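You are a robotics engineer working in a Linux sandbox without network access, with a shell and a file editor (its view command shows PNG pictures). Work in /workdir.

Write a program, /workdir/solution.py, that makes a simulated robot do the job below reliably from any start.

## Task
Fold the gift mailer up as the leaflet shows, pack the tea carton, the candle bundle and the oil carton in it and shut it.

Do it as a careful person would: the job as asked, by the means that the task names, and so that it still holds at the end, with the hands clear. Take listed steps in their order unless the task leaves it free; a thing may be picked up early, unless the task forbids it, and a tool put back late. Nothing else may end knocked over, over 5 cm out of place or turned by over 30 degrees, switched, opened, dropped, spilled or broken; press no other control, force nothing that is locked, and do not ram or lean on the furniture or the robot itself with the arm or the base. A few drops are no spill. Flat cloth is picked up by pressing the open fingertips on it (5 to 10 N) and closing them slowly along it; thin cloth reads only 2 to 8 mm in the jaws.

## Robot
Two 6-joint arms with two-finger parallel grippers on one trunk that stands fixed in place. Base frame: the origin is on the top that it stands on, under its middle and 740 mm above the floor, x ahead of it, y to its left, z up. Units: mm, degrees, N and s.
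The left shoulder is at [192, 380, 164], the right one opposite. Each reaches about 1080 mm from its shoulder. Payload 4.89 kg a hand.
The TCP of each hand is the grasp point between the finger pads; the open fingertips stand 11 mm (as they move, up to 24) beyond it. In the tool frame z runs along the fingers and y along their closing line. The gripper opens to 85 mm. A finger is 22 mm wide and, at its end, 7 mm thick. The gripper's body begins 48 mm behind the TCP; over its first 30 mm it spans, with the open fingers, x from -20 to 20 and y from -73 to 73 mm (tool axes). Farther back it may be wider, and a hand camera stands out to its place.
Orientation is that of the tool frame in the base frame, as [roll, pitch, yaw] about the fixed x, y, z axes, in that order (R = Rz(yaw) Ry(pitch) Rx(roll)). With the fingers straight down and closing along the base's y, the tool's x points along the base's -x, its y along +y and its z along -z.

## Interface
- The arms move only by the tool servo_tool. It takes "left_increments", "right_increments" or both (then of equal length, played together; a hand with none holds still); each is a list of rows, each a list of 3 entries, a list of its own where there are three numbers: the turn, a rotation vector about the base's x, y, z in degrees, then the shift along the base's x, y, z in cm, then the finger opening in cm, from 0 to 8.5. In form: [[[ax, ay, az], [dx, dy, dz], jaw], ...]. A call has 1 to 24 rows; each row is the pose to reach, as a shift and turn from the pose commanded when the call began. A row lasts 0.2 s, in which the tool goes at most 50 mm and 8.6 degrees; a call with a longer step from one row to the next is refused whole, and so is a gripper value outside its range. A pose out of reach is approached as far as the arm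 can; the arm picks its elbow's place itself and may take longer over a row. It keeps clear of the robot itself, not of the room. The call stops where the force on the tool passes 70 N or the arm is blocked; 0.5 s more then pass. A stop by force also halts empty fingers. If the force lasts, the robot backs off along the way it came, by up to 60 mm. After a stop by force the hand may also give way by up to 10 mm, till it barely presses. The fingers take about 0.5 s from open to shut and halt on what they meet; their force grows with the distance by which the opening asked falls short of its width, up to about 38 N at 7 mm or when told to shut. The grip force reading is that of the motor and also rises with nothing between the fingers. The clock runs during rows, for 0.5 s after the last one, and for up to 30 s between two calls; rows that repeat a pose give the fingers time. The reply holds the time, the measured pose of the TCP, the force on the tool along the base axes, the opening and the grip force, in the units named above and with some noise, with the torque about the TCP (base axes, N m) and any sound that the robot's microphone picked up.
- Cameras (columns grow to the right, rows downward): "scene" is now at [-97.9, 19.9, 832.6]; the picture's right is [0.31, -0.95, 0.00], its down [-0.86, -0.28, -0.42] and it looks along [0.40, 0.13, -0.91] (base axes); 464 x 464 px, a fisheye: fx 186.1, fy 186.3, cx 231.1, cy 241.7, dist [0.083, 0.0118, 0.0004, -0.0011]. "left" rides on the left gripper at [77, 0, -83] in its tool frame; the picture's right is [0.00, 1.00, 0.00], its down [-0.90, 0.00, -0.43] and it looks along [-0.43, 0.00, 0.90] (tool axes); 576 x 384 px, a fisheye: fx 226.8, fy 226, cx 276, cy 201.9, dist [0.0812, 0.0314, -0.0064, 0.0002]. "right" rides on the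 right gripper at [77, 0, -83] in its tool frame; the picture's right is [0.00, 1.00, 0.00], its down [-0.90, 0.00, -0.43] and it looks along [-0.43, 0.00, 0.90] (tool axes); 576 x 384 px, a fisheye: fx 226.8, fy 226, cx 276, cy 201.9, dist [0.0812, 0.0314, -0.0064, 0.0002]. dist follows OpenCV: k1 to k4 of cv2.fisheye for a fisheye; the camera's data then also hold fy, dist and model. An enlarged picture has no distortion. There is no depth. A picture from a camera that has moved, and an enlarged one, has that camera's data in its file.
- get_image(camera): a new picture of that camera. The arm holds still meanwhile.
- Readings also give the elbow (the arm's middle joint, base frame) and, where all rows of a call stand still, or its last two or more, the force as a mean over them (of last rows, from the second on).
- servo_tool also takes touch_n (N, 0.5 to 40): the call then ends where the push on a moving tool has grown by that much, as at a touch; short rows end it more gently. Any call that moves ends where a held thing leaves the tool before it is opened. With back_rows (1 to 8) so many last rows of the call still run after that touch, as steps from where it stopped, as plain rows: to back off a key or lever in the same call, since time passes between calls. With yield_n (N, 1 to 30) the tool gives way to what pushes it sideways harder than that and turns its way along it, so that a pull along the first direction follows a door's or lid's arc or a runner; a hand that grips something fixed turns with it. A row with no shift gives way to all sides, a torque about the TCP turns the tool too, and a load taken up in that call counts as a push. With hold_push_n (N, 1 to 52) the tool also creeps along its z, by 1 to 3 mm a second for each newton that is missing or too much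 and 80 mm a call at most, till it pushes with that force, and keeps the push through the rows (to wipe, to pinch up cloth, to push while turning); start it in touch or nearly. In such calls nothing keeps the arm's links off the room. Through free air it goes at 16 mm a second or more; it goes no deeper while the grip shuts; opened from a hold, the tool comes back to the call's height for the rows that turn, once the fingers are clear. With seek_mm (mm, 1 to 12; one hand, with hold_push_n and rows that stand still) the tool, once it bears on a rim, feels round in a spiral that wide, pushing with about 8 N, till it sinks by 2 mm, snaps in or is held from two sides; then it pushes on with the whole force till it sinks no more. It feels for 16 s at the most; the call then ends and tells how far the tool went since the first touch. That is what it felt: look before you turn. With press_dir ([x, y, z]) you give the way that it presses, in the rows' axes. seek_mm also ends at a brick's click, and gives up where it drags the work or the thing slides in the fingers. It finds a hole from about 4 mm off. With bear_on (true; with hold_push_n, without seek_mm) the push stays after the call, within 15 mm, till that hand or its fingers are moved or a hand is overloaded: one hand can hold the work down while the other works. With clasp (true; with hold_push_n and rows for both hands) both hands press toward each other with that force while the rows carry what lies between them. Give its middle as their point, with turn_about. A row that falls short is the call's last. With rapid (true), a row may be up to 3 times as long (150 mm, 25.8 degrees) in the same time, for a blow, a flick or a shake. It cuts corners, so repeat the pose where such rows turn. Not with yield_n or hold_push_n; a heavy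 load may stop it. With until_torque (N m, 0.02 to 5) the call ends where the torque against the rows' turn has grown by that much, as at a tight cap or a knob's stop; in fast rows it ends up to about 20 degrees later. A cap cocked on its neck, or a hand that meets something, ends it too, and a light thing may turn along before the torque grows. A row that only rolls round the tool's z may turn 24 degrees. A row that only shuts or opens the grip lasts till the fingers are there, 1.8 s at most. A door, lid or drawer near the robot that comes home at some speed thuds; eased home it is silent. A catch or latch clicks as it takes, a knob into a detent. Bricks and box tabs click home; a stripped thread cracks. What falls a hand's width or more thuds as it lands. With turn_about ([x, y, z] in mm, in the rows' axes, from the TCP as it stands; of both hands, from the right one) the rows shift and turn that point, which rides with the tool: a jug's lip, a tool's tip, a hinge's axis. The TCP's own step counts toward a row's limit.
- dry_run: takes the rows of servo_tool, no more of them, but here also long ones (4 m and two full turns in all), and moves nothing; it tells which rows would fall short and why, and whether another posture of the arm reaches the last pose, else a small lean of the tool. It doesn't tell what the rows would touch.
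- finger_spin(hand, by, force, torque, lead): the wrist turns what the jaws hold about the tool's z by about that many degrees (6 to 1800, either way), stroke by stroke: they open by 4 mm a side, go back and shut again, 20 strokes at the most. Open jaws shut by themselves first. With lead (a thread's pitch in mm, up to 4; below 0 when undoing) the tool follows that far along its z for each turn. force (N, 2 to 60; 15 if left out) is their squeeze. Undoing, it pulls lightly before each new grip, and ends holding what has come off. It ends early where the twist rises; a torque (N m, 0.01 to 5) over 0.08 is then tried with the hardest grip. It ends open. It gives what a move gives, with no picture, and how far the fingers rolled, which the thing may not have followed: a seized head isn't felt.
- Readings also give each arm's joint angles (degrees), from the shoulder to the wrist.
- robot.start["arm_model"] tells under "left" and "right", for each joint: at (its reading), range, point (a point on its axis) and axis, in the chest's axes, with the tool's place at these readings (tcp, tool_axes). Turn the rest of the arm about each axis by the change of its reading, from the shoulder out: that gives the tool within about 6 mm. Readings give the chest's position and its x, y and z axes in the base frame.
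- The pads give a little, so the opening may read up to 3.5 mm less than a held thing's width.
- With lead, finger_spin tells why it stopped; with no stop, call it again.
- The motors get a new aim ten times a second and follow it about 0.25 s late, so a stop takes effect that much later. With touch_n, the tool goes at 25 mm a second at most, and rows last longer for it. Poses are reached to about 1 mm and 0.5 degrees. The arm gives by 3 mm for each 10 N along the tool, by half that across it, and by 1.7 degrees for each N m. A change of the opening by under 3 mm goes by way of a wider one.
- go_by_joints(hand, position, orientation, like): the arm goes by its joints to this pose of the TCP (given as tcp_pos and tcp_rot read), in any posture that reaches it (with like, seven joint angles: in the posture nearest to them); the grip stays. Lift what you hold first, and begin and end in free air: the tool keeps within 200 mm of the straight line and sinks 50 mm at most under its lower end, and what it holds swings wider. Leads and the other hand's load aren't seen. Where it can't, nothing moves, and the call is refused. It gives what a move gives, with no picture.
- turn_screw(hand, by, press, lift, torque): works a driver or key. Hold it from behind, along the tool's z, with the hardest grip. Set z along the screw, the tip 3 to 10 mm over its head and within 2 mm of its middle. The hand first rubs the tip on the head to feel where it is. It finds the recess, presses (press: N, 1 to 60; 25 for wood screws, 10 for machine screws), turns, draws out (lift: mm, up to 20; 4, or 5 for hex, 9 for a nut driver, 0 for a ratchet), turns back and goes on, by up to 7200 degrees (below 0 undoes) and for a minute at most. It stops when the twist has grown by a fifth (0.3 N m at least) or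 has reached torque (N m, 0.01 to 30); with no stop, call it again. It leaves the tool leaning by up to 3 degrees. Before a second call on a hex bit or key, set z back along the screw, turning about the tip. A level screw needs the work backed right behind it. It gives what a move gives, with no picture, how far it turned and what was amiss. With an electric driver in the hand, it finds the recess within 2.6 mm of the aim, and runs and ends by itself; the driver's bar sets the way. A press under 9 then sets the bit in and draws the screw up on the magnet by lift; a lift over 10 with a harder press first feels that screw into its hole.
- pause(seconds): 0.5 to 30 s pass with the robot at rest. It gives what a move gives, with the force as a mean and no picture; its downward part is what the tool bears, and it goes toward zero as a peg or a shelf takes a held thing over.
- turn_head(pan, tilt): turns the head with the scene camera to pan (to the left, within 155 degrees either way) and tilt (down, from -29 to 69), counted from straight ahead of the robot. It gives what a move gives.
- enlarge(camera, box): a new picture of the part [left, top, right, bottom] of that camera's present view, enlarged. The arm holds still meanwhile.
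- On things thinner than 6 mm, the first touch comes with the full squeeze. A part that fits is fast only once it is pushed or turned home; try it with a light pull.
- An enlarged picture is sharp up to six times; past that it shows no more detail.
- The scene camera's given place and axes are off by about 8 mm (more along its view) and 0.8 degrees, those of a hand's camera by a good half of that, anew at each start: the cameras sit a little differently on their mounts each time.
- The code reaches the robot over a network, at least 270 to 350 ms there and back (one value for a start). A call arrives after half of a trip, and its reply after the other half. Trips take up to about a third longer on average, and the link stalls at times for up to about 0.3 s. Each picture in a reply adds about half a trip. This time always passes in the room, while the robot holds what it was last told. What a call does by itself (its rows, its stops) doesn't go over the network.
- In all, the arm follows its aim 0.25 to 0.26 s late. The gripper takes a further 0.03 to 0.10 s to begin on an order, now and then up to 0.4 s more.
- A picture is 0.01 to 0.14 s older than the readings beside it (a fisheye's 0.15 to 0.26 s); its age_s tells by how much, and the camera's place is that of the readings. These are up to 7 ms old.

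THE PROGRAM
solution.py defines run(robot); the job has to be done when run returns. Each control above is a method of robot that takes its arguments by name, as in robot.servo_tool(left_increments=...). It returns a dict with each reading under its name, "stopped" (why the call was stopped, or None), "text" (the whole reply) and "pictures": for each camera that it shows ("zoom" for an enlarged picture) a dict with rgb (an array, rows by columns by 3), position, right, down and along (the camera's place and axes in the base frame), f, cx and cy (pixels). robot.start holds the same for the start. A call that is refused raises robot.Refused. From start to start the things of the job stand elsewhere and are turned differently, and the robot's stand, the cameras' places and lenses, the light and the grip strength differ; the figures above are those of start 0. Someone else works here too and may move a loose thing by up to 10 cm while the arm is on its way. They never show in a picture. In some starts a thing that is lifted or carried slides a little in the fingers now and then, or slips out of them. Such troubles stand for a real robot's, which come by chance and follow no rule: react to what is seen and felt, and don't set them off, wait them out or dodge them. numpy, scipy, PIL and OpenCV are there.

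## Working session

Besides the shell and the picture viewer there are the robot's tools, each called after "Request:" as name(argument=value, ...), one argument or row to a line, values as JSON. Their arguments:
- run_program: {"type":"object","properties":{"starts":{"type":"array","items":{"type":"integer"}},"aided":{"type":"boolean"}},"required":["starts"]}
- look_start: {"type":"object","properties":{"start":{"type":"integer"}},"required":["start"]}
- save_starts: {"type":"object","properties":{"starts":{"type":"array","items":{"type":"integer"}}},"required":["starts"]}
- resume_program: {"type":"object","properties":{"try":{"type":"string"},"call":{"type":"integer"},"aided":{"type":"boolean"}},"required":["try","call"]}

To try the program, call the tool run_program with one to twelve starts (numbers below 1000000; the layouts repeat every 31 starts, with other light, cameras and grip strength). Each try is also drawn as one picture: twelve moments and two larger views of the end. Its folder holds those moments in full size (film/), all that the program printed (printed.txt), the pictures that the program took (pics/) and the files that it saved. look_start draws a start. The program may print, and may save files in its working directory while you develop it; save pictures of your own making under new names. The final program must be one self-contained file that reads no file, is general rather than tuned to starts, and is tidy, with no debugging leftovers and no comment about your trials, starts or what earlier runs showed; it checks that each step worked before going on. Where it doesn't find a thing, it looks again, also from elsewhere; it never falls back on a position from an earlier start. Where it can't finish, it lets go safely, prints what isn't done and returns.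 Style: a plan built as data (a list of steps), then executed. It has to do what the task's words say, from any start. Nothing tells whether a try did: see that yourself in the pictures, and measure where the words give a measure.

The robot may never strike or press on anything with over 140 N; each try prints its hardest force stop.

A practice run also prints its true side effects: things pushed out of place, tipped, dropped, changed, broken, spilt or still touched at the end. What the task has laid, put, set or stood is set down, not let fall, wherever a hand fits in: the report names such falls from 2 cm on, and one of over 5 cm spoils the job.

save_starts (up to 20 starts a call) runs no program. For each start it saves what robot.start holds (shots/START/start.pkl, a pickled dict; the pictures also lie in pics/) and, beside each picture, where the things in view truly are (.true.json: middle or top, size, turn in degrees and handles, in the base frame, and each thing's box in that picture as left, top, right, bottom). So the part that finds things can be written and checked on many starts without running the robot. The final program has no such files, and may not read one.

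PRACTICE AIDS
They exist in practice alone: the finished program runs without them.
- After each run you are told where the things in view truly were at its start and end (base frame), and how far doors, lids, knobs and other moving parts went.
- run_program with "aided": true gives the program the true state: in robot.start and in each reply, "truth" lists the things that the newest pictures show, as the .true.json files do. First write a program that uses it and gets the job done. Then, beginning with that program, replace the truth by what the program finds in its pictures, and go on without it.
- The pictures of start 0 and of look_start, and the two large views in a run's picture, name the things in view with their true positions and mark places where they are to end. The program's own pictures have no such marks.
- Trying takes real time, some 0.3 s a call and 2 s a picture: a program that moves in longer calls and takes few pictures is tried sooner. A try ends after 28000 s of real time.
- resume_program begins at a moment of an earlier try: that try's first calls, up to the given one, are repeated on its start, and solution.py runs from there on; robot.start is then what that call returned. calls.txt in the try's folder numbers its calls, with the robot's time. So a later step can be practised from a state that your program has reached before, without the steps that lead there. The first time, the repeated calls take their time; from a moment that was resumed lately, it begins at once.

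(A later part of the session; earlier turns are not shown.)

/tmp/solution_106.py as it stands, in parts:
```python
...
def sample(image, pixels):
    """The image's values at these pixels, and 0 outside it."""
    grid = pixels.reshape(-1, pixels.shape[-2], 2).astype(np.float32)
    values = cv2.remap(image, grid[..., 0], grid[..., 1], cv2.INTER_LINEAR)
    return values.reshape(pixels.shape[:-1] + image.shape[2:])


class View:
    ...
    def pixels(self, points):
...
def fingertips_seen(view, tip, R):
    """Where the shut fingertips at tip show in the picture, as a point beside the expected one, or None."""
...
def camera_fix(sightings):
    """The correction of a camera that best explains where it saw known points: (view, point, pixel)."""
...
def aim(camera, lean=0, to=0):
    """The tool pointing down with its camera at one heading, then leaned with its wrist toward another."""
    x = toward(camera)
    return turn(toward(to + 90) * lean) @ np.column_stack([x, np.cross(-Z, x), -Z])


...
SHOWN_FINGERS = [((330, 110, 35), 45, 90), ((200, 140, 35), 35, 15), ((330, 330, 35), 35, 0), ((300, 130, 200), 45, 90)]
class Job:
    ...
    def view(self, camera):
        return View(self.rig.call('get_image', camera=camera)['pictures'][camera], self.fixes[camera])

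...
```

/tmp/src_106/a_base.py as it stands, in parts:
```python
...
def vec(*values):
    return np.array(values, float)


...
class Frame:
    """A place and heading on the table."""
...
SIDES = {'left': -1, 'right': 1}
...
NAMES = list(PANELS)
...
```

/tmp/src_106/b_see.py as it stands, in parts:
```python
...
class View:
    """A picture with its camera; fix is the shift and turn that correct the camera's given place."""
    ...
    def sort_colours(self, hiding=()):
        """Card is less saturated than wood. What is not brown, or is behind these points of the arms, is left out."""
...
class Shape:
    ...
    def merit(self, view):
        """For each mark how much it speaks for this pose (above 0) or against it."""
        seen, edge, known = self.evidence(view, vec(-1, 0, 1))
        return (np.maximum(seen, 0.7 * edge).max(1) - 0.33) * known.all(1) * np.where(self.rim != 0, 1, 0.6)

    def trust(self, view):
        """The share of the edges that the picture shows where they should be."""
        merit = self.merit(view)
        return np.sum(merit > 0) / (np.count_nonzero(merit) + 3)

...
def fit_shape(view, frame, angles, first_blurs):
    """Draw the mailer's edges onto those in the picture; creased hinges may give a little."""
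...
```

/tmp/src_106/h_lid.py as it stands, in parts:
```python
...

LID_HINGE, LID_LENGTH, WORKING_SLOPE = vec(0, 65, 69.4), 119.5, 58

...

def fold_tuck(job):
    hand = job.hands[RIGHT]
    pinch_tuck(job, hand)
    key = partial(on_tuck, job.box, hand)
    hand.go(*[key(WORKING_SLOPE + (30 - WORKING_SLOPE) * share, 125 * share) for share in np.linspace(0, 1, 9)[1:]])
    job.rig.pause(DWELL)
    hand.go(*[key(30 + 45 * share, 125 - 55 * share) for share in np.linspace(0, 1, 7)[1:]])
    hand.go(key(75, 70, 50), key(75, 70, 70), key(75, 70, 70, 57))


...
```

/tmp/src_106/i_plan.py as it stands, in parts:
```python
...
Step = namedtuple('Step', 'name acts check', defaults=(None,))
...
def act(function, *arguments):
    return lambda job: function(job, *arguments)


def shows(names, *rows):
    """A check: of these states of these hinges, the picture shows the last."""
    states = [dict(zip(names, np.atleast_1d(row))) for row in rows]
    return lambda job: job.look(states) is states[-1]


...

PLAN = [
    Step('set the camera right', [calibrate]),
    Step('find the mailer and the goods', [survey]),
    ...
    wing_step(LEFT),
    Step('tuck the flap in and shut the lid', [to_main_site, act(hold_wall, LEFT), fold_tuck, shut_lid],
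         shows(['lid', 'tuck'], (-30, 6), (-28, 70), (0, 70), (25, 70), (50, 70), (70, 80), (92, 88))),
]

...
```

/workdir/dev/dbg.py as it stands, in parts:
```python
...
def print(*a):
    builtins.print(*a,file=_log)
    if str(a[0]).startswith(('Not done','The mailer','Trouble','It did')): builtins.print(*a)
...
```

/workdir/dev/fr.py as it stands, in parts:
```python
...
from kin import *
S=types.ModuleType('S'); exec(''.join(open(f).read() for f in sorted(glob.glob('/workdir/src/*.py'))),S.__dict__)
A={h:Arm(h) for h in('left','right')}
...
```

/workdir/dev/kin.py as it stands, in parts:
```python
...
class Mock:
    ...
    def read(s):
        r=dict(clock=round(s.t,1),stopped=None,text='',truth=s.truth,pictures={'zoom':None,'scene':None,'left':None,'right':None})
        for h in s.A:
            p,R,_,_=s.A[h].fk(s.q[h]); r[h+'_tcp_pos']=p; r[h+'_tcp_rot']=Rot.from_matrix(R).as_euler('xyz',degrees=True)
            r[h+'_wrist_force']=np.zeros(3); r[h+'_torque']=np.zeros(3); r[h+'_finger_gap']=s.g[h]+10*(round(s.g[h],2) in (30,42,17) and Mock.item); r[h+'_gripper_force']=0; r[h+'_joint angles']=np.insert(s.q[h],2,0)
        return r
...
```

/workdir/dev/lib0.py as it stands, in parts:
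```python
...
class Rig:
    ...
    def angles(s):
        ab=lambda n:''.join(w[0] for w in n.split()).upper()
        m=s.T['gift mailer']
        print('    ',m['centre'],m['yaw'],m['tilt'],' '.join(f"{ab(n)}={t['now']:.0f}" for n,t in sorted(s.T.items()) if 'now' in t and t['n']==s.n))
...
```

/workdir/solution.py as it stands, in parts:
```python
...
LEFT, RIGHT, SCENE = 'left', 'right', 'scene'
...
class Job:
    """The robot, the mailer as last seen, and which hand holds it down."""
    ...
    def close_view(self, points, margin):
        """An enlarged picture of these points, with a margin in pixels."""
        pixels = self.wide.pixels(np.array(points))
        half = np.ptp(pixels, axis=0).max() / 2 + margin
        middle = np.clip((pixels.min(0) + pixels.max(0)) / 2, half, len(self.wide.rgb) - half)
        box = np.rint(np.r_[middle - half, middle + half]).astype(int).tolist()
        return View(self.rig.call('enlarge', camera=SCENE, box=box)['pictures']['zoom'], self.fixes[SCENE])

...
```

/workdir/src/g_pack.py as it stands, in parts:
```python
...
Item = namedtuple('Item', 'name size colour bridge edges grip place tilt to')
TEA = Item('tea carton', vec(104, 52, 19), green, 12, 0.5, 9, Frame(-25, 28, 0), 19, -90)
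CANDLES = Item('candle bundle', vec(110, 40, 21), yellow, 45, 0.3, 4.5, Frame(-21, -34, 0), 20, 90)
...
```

```bash
cd /workdir && cat dev/fixof.py | head -30; cat > /tmp/shut.py <<'E'
import sys,json,glob,time,numpy as np
sys.path.insert(0,'/tmp'); from solution_106 import *
from PIL import Image
def load(f,fix):
    c=json.load(open(f[:-3]+'json')); c['rgb']=np.array(Image.open(f).convert('RGB')); return View(c,np.array(fix)).sort_colours()
A=dict.fromkeys(NAMES[1:],0)
A.update({'front':83,'back':86})
for s in SIDES: A.update({s+' front ear':82,s+' back ear':82,s+' outer':90,s+' top':82,s+' inner':97,s+' wing':89})
fix=json.load(open('/tmp/fix_106_start170.json'))['scene']
for n,fr in ((483,Frame(315,-1,-90)),(500,Frame(317,11,-93))):
    v=load(f'runs/106_start170/pics/{n}_zoom.png',fix)
    for st in ((0,70),(25,70),(35,80),(42,80),(50,70),(50,80),(60,80),(70,80),(92,88)):
        t=time.time()
        sh=max((fit_shape(v,fr,{**A,'lid':st[0],'tuck':st[1]},b) for b in ((5,4,3,2),(2,))),key=lambda s:s.merit(v).sum())
        print(n,st,sh.frame.row.round(),[round(sh.angles[k]) for k in('back','lid','tuck')],'merit',sh.merit(v).sum().round(1),'trust',sh.trust(v).round(2),round(time.time()-t,2))
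E
python3 /tmp/shut.py; grep -o "tea \[[^]]*\]" runs/107_start170/log.txt; python3 - <<'E'
import json,glob,numpy as np
for f in sorted(glob.glob('/workdir/runs/107_start170/snap_*.json')):
    if int(f[-8:-5]) in (1,53,86,88,90,92,103):
        T={t['name']:t for t in json.load(open(f))['truth']}
        print(f[-8:-5],[(n[:3],T[n]['centre'],T[n]['yaw']) for n in ('gift mailer','tea carton') if n in T])
E
```

```text
import sys; sys.path.insert(0,'/workdir/dev')
from vt import *
def fixof(run):
    P=lambda c:[load(f) for f in sorted(glob.glob(f'/workdir/runs/{run}/pics/*_{c}.png')) if not f.endswith(f'000_{c}.png')]
    K=[(vec(x,y*s,z),aim(180,lean,to*s)) for (x,y,z),lean,to in SHOWN_FINGERS for s in(1,-1)]; out={}
    for cam,pics,keys in((SCENE,P('zoom')[:8],K),(LEFT,P('left')[:2],K[0:4:2]),(RIGHT,P('right')[:2],K[1:4:2])):
        S=[]
        for p,(tip,R) in zip(pics,keys):
            v=View(p); q=fingertips_seen(v,tip,R)
            if q is not None and (cam==SCENE or norm(q-tip)<13): S.append((v,tip,v.pixels(q)))
        out[cam]=camera_fix(S)[0].tolist()
    json.dump(out,open(f'/tmp/fix_{run}.json','w')); return out
if __name__=='__main__':
    for r in sys.argv[1:]: print(r,np.round(list(fixof(r).values()),1).tolist())
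483 (0, 70) [314.   2. -91.] [87, 0, 66] merit 68.3 trust 0.75 0.11
483 (25, 70) [315.   1. -91.] [88, 27, 72] merit 63.9 trust 0.9 0.11
483 (35, 80) [315.   1. -91.] [91, 31, 80] merit 59.7 trust 0.92 0.11
483 (42, 80) [315.   1. -91.] [85, 40, 79] merit 55.4 trust 0.86 0.11
483 (50, 70) [315.   1. -91.] [89, 52, 68] merit 69.2 trust 0.95 0.11
483 (50, 80) [315.   1. -91.] [90, 52, 74] merit 70.8 trust 0.96 0.11
483 (60, 80) [315.   1. -91.] [88, 54, 74] merit 68.9 trust 0.96 0.11
483 (70, 80) [314.   1. -91.] [86, 58, 73] merit 61.7 trust 0.89 0.11
483 (92, 88) [315.  -0. -91.] [89, 91, 85] merit 62.7 trust 0.8 0.11
500 (0, 70) [316.  12. -93.] [88, 0, 67] merit 42.8 trust 0.65 0.11
500 (25, 70) [316.  12. -93.] [85, 24, 70] merit 39.2 trust 0.65 0.11
500 (35, 80) [316.  12. -93.] [88, 35, 79] merit 54.7 trust 0.88 0.11
500 (42, 80) [316.  13. -93.] [90, 42, 79] merit 56.7 trust 0.94 0.11
500 (50, 70) [316.  13. -93.] [87, 46, 70] merit 59.3 trust 0.9 0.11
500 (50, 80) [316.  13. -93.] [87, 46, 78] merit 60.2 trust 0.91 0.11
500 (60, 80) [316.  13. -93.] [87, 58, 78] merit 61.9 trust 0.8 0.11
500 (70, 80) [316.  12. -93.] [84, 66, 80] merit 54.9 trust 0.73 0.11
500 (92, 88) [316.  11. -93.] [88, 91, 84] merit 67.0 trust 0.85 0.11
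tea [-32, 32, 13]
001 [('gif', [315.0, -1.0, 2.0], -90.0), ('tea', [349.0, 30.0, 13.0], -91.0)]
053 [('gif', [315.0, -1.0, 2.0], -90.0), ('tea', [347.0, 31.0, 13.0], -91.0)]
086 [('gif', [315.0, -2.0, 2.0], -90.0), ('tea', [348.0, 30.0, 13.0], -91.0)]
088 [('gif', [315.0, -2.0, 2.0], -90.0), ('tea', [348.0, 30.0, 13.0], -91.0)]
090 [('gif', [314.0, -2.0, 2.0], -91.0), ('tea', [347.0, 29.0, 13.0], -91.0)]
092 [('gif', [314.0, -2.0, 2.0], -91.0), ('tea', [347.0, 29.0, 13.0], -91.0)]
103 [('gif', [314.0, -2.0, 2.0], -91.0), ('tea', [347.0, 29.0, 13.0], -91.0)]
```

```bash
cd /workdir && cat > /tmp/shut2.py <<'E'
import sys,json,glob,os,numpy as np
sys.path.insert(0,'/workdir/dev'); sys.path.insert(0,'/tmp')
from solution_106 import *
from PIL import Image
def pic(f):
    c=json.load(open(f[:-3]+'json')); c['rgb']=np.array(Image.open(f).convert('RGB')); return c
def fixof(d):
    K=[(vec(x,y*s,z),aim(180,lean,to*s)) for (x,y,z),lean,to in SHOWN_FINGERS for s in(1,-1)]; S=[]
    for f,(tip,R) in zip(sorted(glob.glob(d+'/pics/*_zoom.png'))[:8],K):
        v=View(pic(f)); q=fingertips_seen(v,tip,R)
        if q is not None: S.append((v,tip,v.pixels(q)))
    return camera_fix(S)[0]
A=dict.fromkeys(NAMES[1:],0); A.update({'front':83,'back':86,'lid':92,'tuck':88})
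for s in SIDES: A.update({s+' front ear':82,s+' back ear':82,s+' outer':90,s+' top':82,s+' inner':97,s+' wing':89})
def name_line(view, box):
    vs = np.arange(-55., 60)
    grid = box(np.stack(np.meshgrid(np.r_[-60:-25, 25:60], vs, [72.]), -1)[:, :, 0].reshape(-1,3)).reshape(len(vs), -1, 3)
    red, green, _ = np.moveaxis(np.log(sample(view.rgb, view.pixels(grid)) + 8), -1, 0)
    ink = np.convolve((green - red - np.median(green - red)).mean(1), np.ones(9) / 9, 'same')
    return vs[ink.argmax()], ink.max().round(3)
def one(f,fix,frs):
    v=View(pic(f),fix).sort_colours()
    sh=max((fit_shape(v,fr,A,(5,4,3,2)) for fr in frs),key=lambda s:s.merit(v).sum())
    return sh.frame.row.round().tolist(),round(sh.trust(v),2),name_line(v,sh.frame)
frs=[Frame(x,0,-91) for x in (262,275,287,315,324)]
for d in sorted(glob.glob('runs/106_start*')+glob.glob('runs/105_start*')+glob.glob('runs/099_start1[35]*')):
    fix=fixof(d); print(d[5:],*one(sorted(glob.glob(d+'/pics/*_zoom.png'))[-1],fix,frs+[Frame(317,11,-93)]))
    if d.endswith('170'):
        print('   483',*one(d+'/pics/483_zoom.png',fix,frs[3:]))
        for f in sorted(glob.glob('runs/107_start170/pics/*_zoom.png'))[-13:-5]: print('   107',f[-12:],*one(f,fix,frs[3:4]))
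E
timeout 100 python3 /tmp/shut2.py; grep -n "class Frame" -A28 src/a_base.py
```

```text
099_start131 [325.0, -3.0, -92.0] 0.95 (np.float64(-23.0), np.float64(0.035))
099_start132 [323.0, 2.0, -92.0] 0.97 (np.float64(-22.0), np.float64(0.033))
099_start134 [325.0, 1.0, -92.0] 0.91 (np.float64(-22.0), np.float64(0.034))
099_start135 [323.0, 1.0, -93.0] 0.92 (np.float64(-22.0), np.float64(0.033))
099_start137 [325.0, -1.0, -92.0] 0.92 (np.float64(-21.0), np.float64(0.033))
099_start139 [320.0, -4.0, -93.0] 0.93 (np.float64(-22.0), np.float64(0.031))
099_start151 [272.0, -1.0, -90.0] 0.89 (np.float64(-22.0), np.float64(0.025))
105_start152 [322.0, -4.0, -94.0] 0.96 (np.float64(-22.0), np.float64(0.029))
105_start153 [321.0, -5.0, -92.0] 0.97 (np.float64(-22.0), np.float64(0.033))
105_start154 [323.0, -3.0, -92.0] 0.96 (np.float64(-22.0), np.float64(0.03))
105_start155 [326.0, 2.0, -91.0] 0.95 (np.float64(-22.0), np.float64(0.033))
105_start156 [321.0, -2.0, -92.0] 0.96 (np.float64(-21.0), np.float64(0.03))
105_start157 [321.0, -2.0, -92.0] 0.97 (np.float64(-22.0), np.float64(0.035))
105_start158 [328.0, 0.0, -90.0] 0.95 (np.float64(-22.0), np.float64(0.033))
105_start159 [313.0, 2.0, -90.0] 0.96 (np.float64(-22.0), np.float64(0.032))
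106_start169 [314.0, -1.0, -95.0] 0.94 (np.float64(-22.0), np.float64(0.032))
106_start170 [316.0, 11.0, -93.0] 0.84 (np.float64(-41.0), np.float64(0.01))
   483 [315.0, 0.0, -91.0] 0.81 (np.float64(-2.0), np.float64(0.009))
   107 509_zoom.png [316.0, -1.0, -91.0] 0.78 (np.float64(-14.0), np.float64(0.21))
   107 511_zoom.png [316.0, -0.0, -90.0] 0.88 (np.float64(-36.0), np.float64(0.031))
   107 513_zoom.png [316.0, -1.0, -89.0] 0.91 (np.float64(48.0), np.float64(0.151))
   107 515_zoom.png [313.0, -1.0, -90.0] 0.87 (np.float64(-51.0), np.float64(0.309))
   107 517_zoom.png [315.0, -1.0, -91.0] 0.94 (np.float64(55.0), np.float64(0.074))
   107 520_zoom.png [315.0, -1.0, -91.0] 0.94 (np.float64(55.0), np.float64(0.073))
   107 522_zoom.png [315.0, 1.0, -90.0] 0.96 (np.float64(-22.0), np.float64(0.032))
   107 524_zoom.png [315.0, 1.0, -90.0] 0.96 (np.float64(-22.0), np.float64(0.034))
106_start171 [325.0, -1.0, -92.0] 0.96 (np.float64(-22.0), np.float64(0.03))
106_start172 [325.0, -0.0, -92.0] 0.96 (np.float64(-21.0), np.float64(0.032))
106_start173 [322.0, -1.0, -90.0] 0.97 (np.float64(-21.0), np.float64(0.035))
106_start174 [319.0, 0.0, -92.0] 0.96 (np.float64(-22.0), np.float64(0.038))
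106_start175 [329.0, -2.0, -91.0] 0.95 (np.float64(-23.0), np.float64(0.029))
106_start176 [323.0, -1.0, -92.0] 0.97 (np.float64(-22.0), np.float64(0.033))
106_start177 [260.0, -11.0, -92.0] 0.94 (np.float64(-20.0), np.float64(0.028))
106_start178 [323.0, -1.0, -91.0] 0.93 (np.float64(-22.0), np.float64(0.034))
106_start179 [285.0, -5.0, -90.0] 0.94 (np.float64(-20.0), np.float64(0.03))
106_start180 [321.0, -1.0, -91.0] 0.97 (np.float64(-22.0), np.float64(0.036))
72:class Frame:
73-    """A place and heading on the table."""
74-
75-    def __init__(self, x, y, yaw):
76-        self.c, self.yaw, self.R = vec(x, y, 0), yaw, turn(Z * yaw)
77-        self.row = vec(x, y, yaw)
78-
79-    def __call__(self, *p):
80-        return self.c + np.asarray(p if len(p) == 3 else p[0], float) @ self.R.T
81-
82-    def local(self, p):
83-        return (p - self.c) @ self.R
84-
85-    def key(self, p, R, gap=0, step=45):
86-        """A key pose of the fingertips, given in this frame."""
87-        return Key(self(p), self.R @ R, gap, step)
88-
89-    def between(self, other, share):
90-        return Frame(*(self.row + share * vec(*(other.c - self.c)[:2], wrap(other.yaw - self.yaw))))
91-
92-    def near(self, other, mm, degrees):
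93-        return norm(other.c - self.c) <= mm and abs(wrap(other.yaw - self.yaw)) <= degrees
94-
95-
96-# ---------------------------------------------------------------- the mailer's shape
97-
98-Panel = namedtuple('Panel', 'parent heading hinge outline')
99-CARD = 3.0
100-SIDES = {'left': -1, 'right': 1}
```

```bash
cd /workdir && python3 - <<'E'
def sub(f,a,b):
    p='/workdir/src/'+f; s=open(p).read(); assert s.count(a)==1,(f,a); open(p,'w').write(s.replace(a,b))
sub('g_pack.py','Frame(-25, 28, 0)','Frame(-21, 28, 0)')
sub('h_lid.py','''def fold_tuck(job):
    hand = job.hands[RIGHT]
''','''def fold_tuck(job):
    """Crease the tuck flap, unless the lid has been brought forward with it already."""
    if job.angles['lid'] > -10:
        return
    hand = job.hands[RIGHT]
''')
open('/workdir/src/h_lid.py','a').write('''

def lid_lies_flat(job):
    """Whether the name that is printed in green across the lid shows where it does on a shut mailer."""
    us, vs = np.r_[-60:-25, 25:60], np.arange(-55, 60)
    grid = job.box([[(u, v, 72) for u in us] for v in vs])
    view = job.close_view(grid.reshape(-1, 3), 32)
    logs = np.log(sample(view.rgb, view.pixels(grid)) + 8)
    greenness = logs[..., 1] - logs[..., 0]
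    ink = np.convolve((greenness - np.median(greenness)).mean(1), np.ones(9) / 9, 'same')
    return abs(vs[ink.argmax()] - NAME_LINE) < 6 and 0.016 < ink.max() < 0.07
''')
sub('h_lid.py','LID_HINGE, LID_LENGTH, WORKING_SLOPE = vec(0, 65, 69.4), 119.5, 58','LID_HINGE, LID_LENGTH, NAME_LINE, WORKING_SLOPE = vec(0, 65, 69.4), 119.5, -22, 58')
sub('i_plan.py','''    Step('tuck the flap in and shut the lid', [to_main_site, act(hold_wall, LEFT), fold_tuck, shut_lid],
         shows(['lid', 'tuck'], (-30, 6), (-28, 70), (0, 70), (25, 70), (50, 70), (70, 80), (92, 88))),
''','''    lid_step(),
''')
sub('i_plan.py','''PLAN = [
''','''def lid_step():
    shut = shows(['lid', 'tuck'], (-30, 6), (-28, 70), (0, 70), (25, 70), (50, 70), (70, 80), (92, 88))
    return Step('tuck the flap in and shut the lid', [to_main_site, act(hold_wall, LEFT), fold_tuck, shut_lid],
                lambda job: shut(job) and lid_lies_flat(job))


PLAN = [
''')
E
./mk.sh && cat > /tmp/u.py <<'E'
import sys,json,glob,types,numpy as np
sys.path.insert(0,'/workdir')
from solution import *
from PIL import Image
fix=np.array(json.load(open('/tmp/fix_106_start170.json'))['scene'])
def V(f):
    c=json.load(open(f[:-3]+'json')); c['rgb']=np.array(Image.open(f).convert('RGB')); return View(c,fix)
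for f,b in (('106_start170/pics/500',Frame(316,11,-93)),('106_start170/pics/483',Frame(315,0,-91)),('107_start170/pics/524',Frame(315,1,-90))):
    j=Job.__new__(Job); j.box=b; j.fixes={SCENE:fix}; j.wide=V(sorted(glob.glob('runs/106_start170/pics/*_scene.png'))[-1])
    def call(c,**k): print(c,k); return {'pictures':{'zoom':V('runs/'+f+'_zoom.png').picture}}
    j.rig=types.SimpleNamespace(call=call); print(f,lid_lies_flat(j))
print(len(PLAN),PLAN[-1].name)
E
python3 /tmp/u.py; awk 'length>120' solution.py | wc -l; grep -c -E "truth|D\.res" solution.py; cp solution.py /tmp/solution_108.py; cp -r src /tmp/src_108
```

```text
enlarge {'camera': 'scene', 'box': [182, 187, 272, 277]}
106_start170/pics/500 False
enlarge {'camera': 'scene', 'box': [185, 187, 274, 277]}
106_start170/pics/483 False
enlarge {'camera': 'scene', 'box': [185, 187, 274, 277]}
107_start170/pics/524 True
19 tuck the flap in and shut the lid
0
0
```

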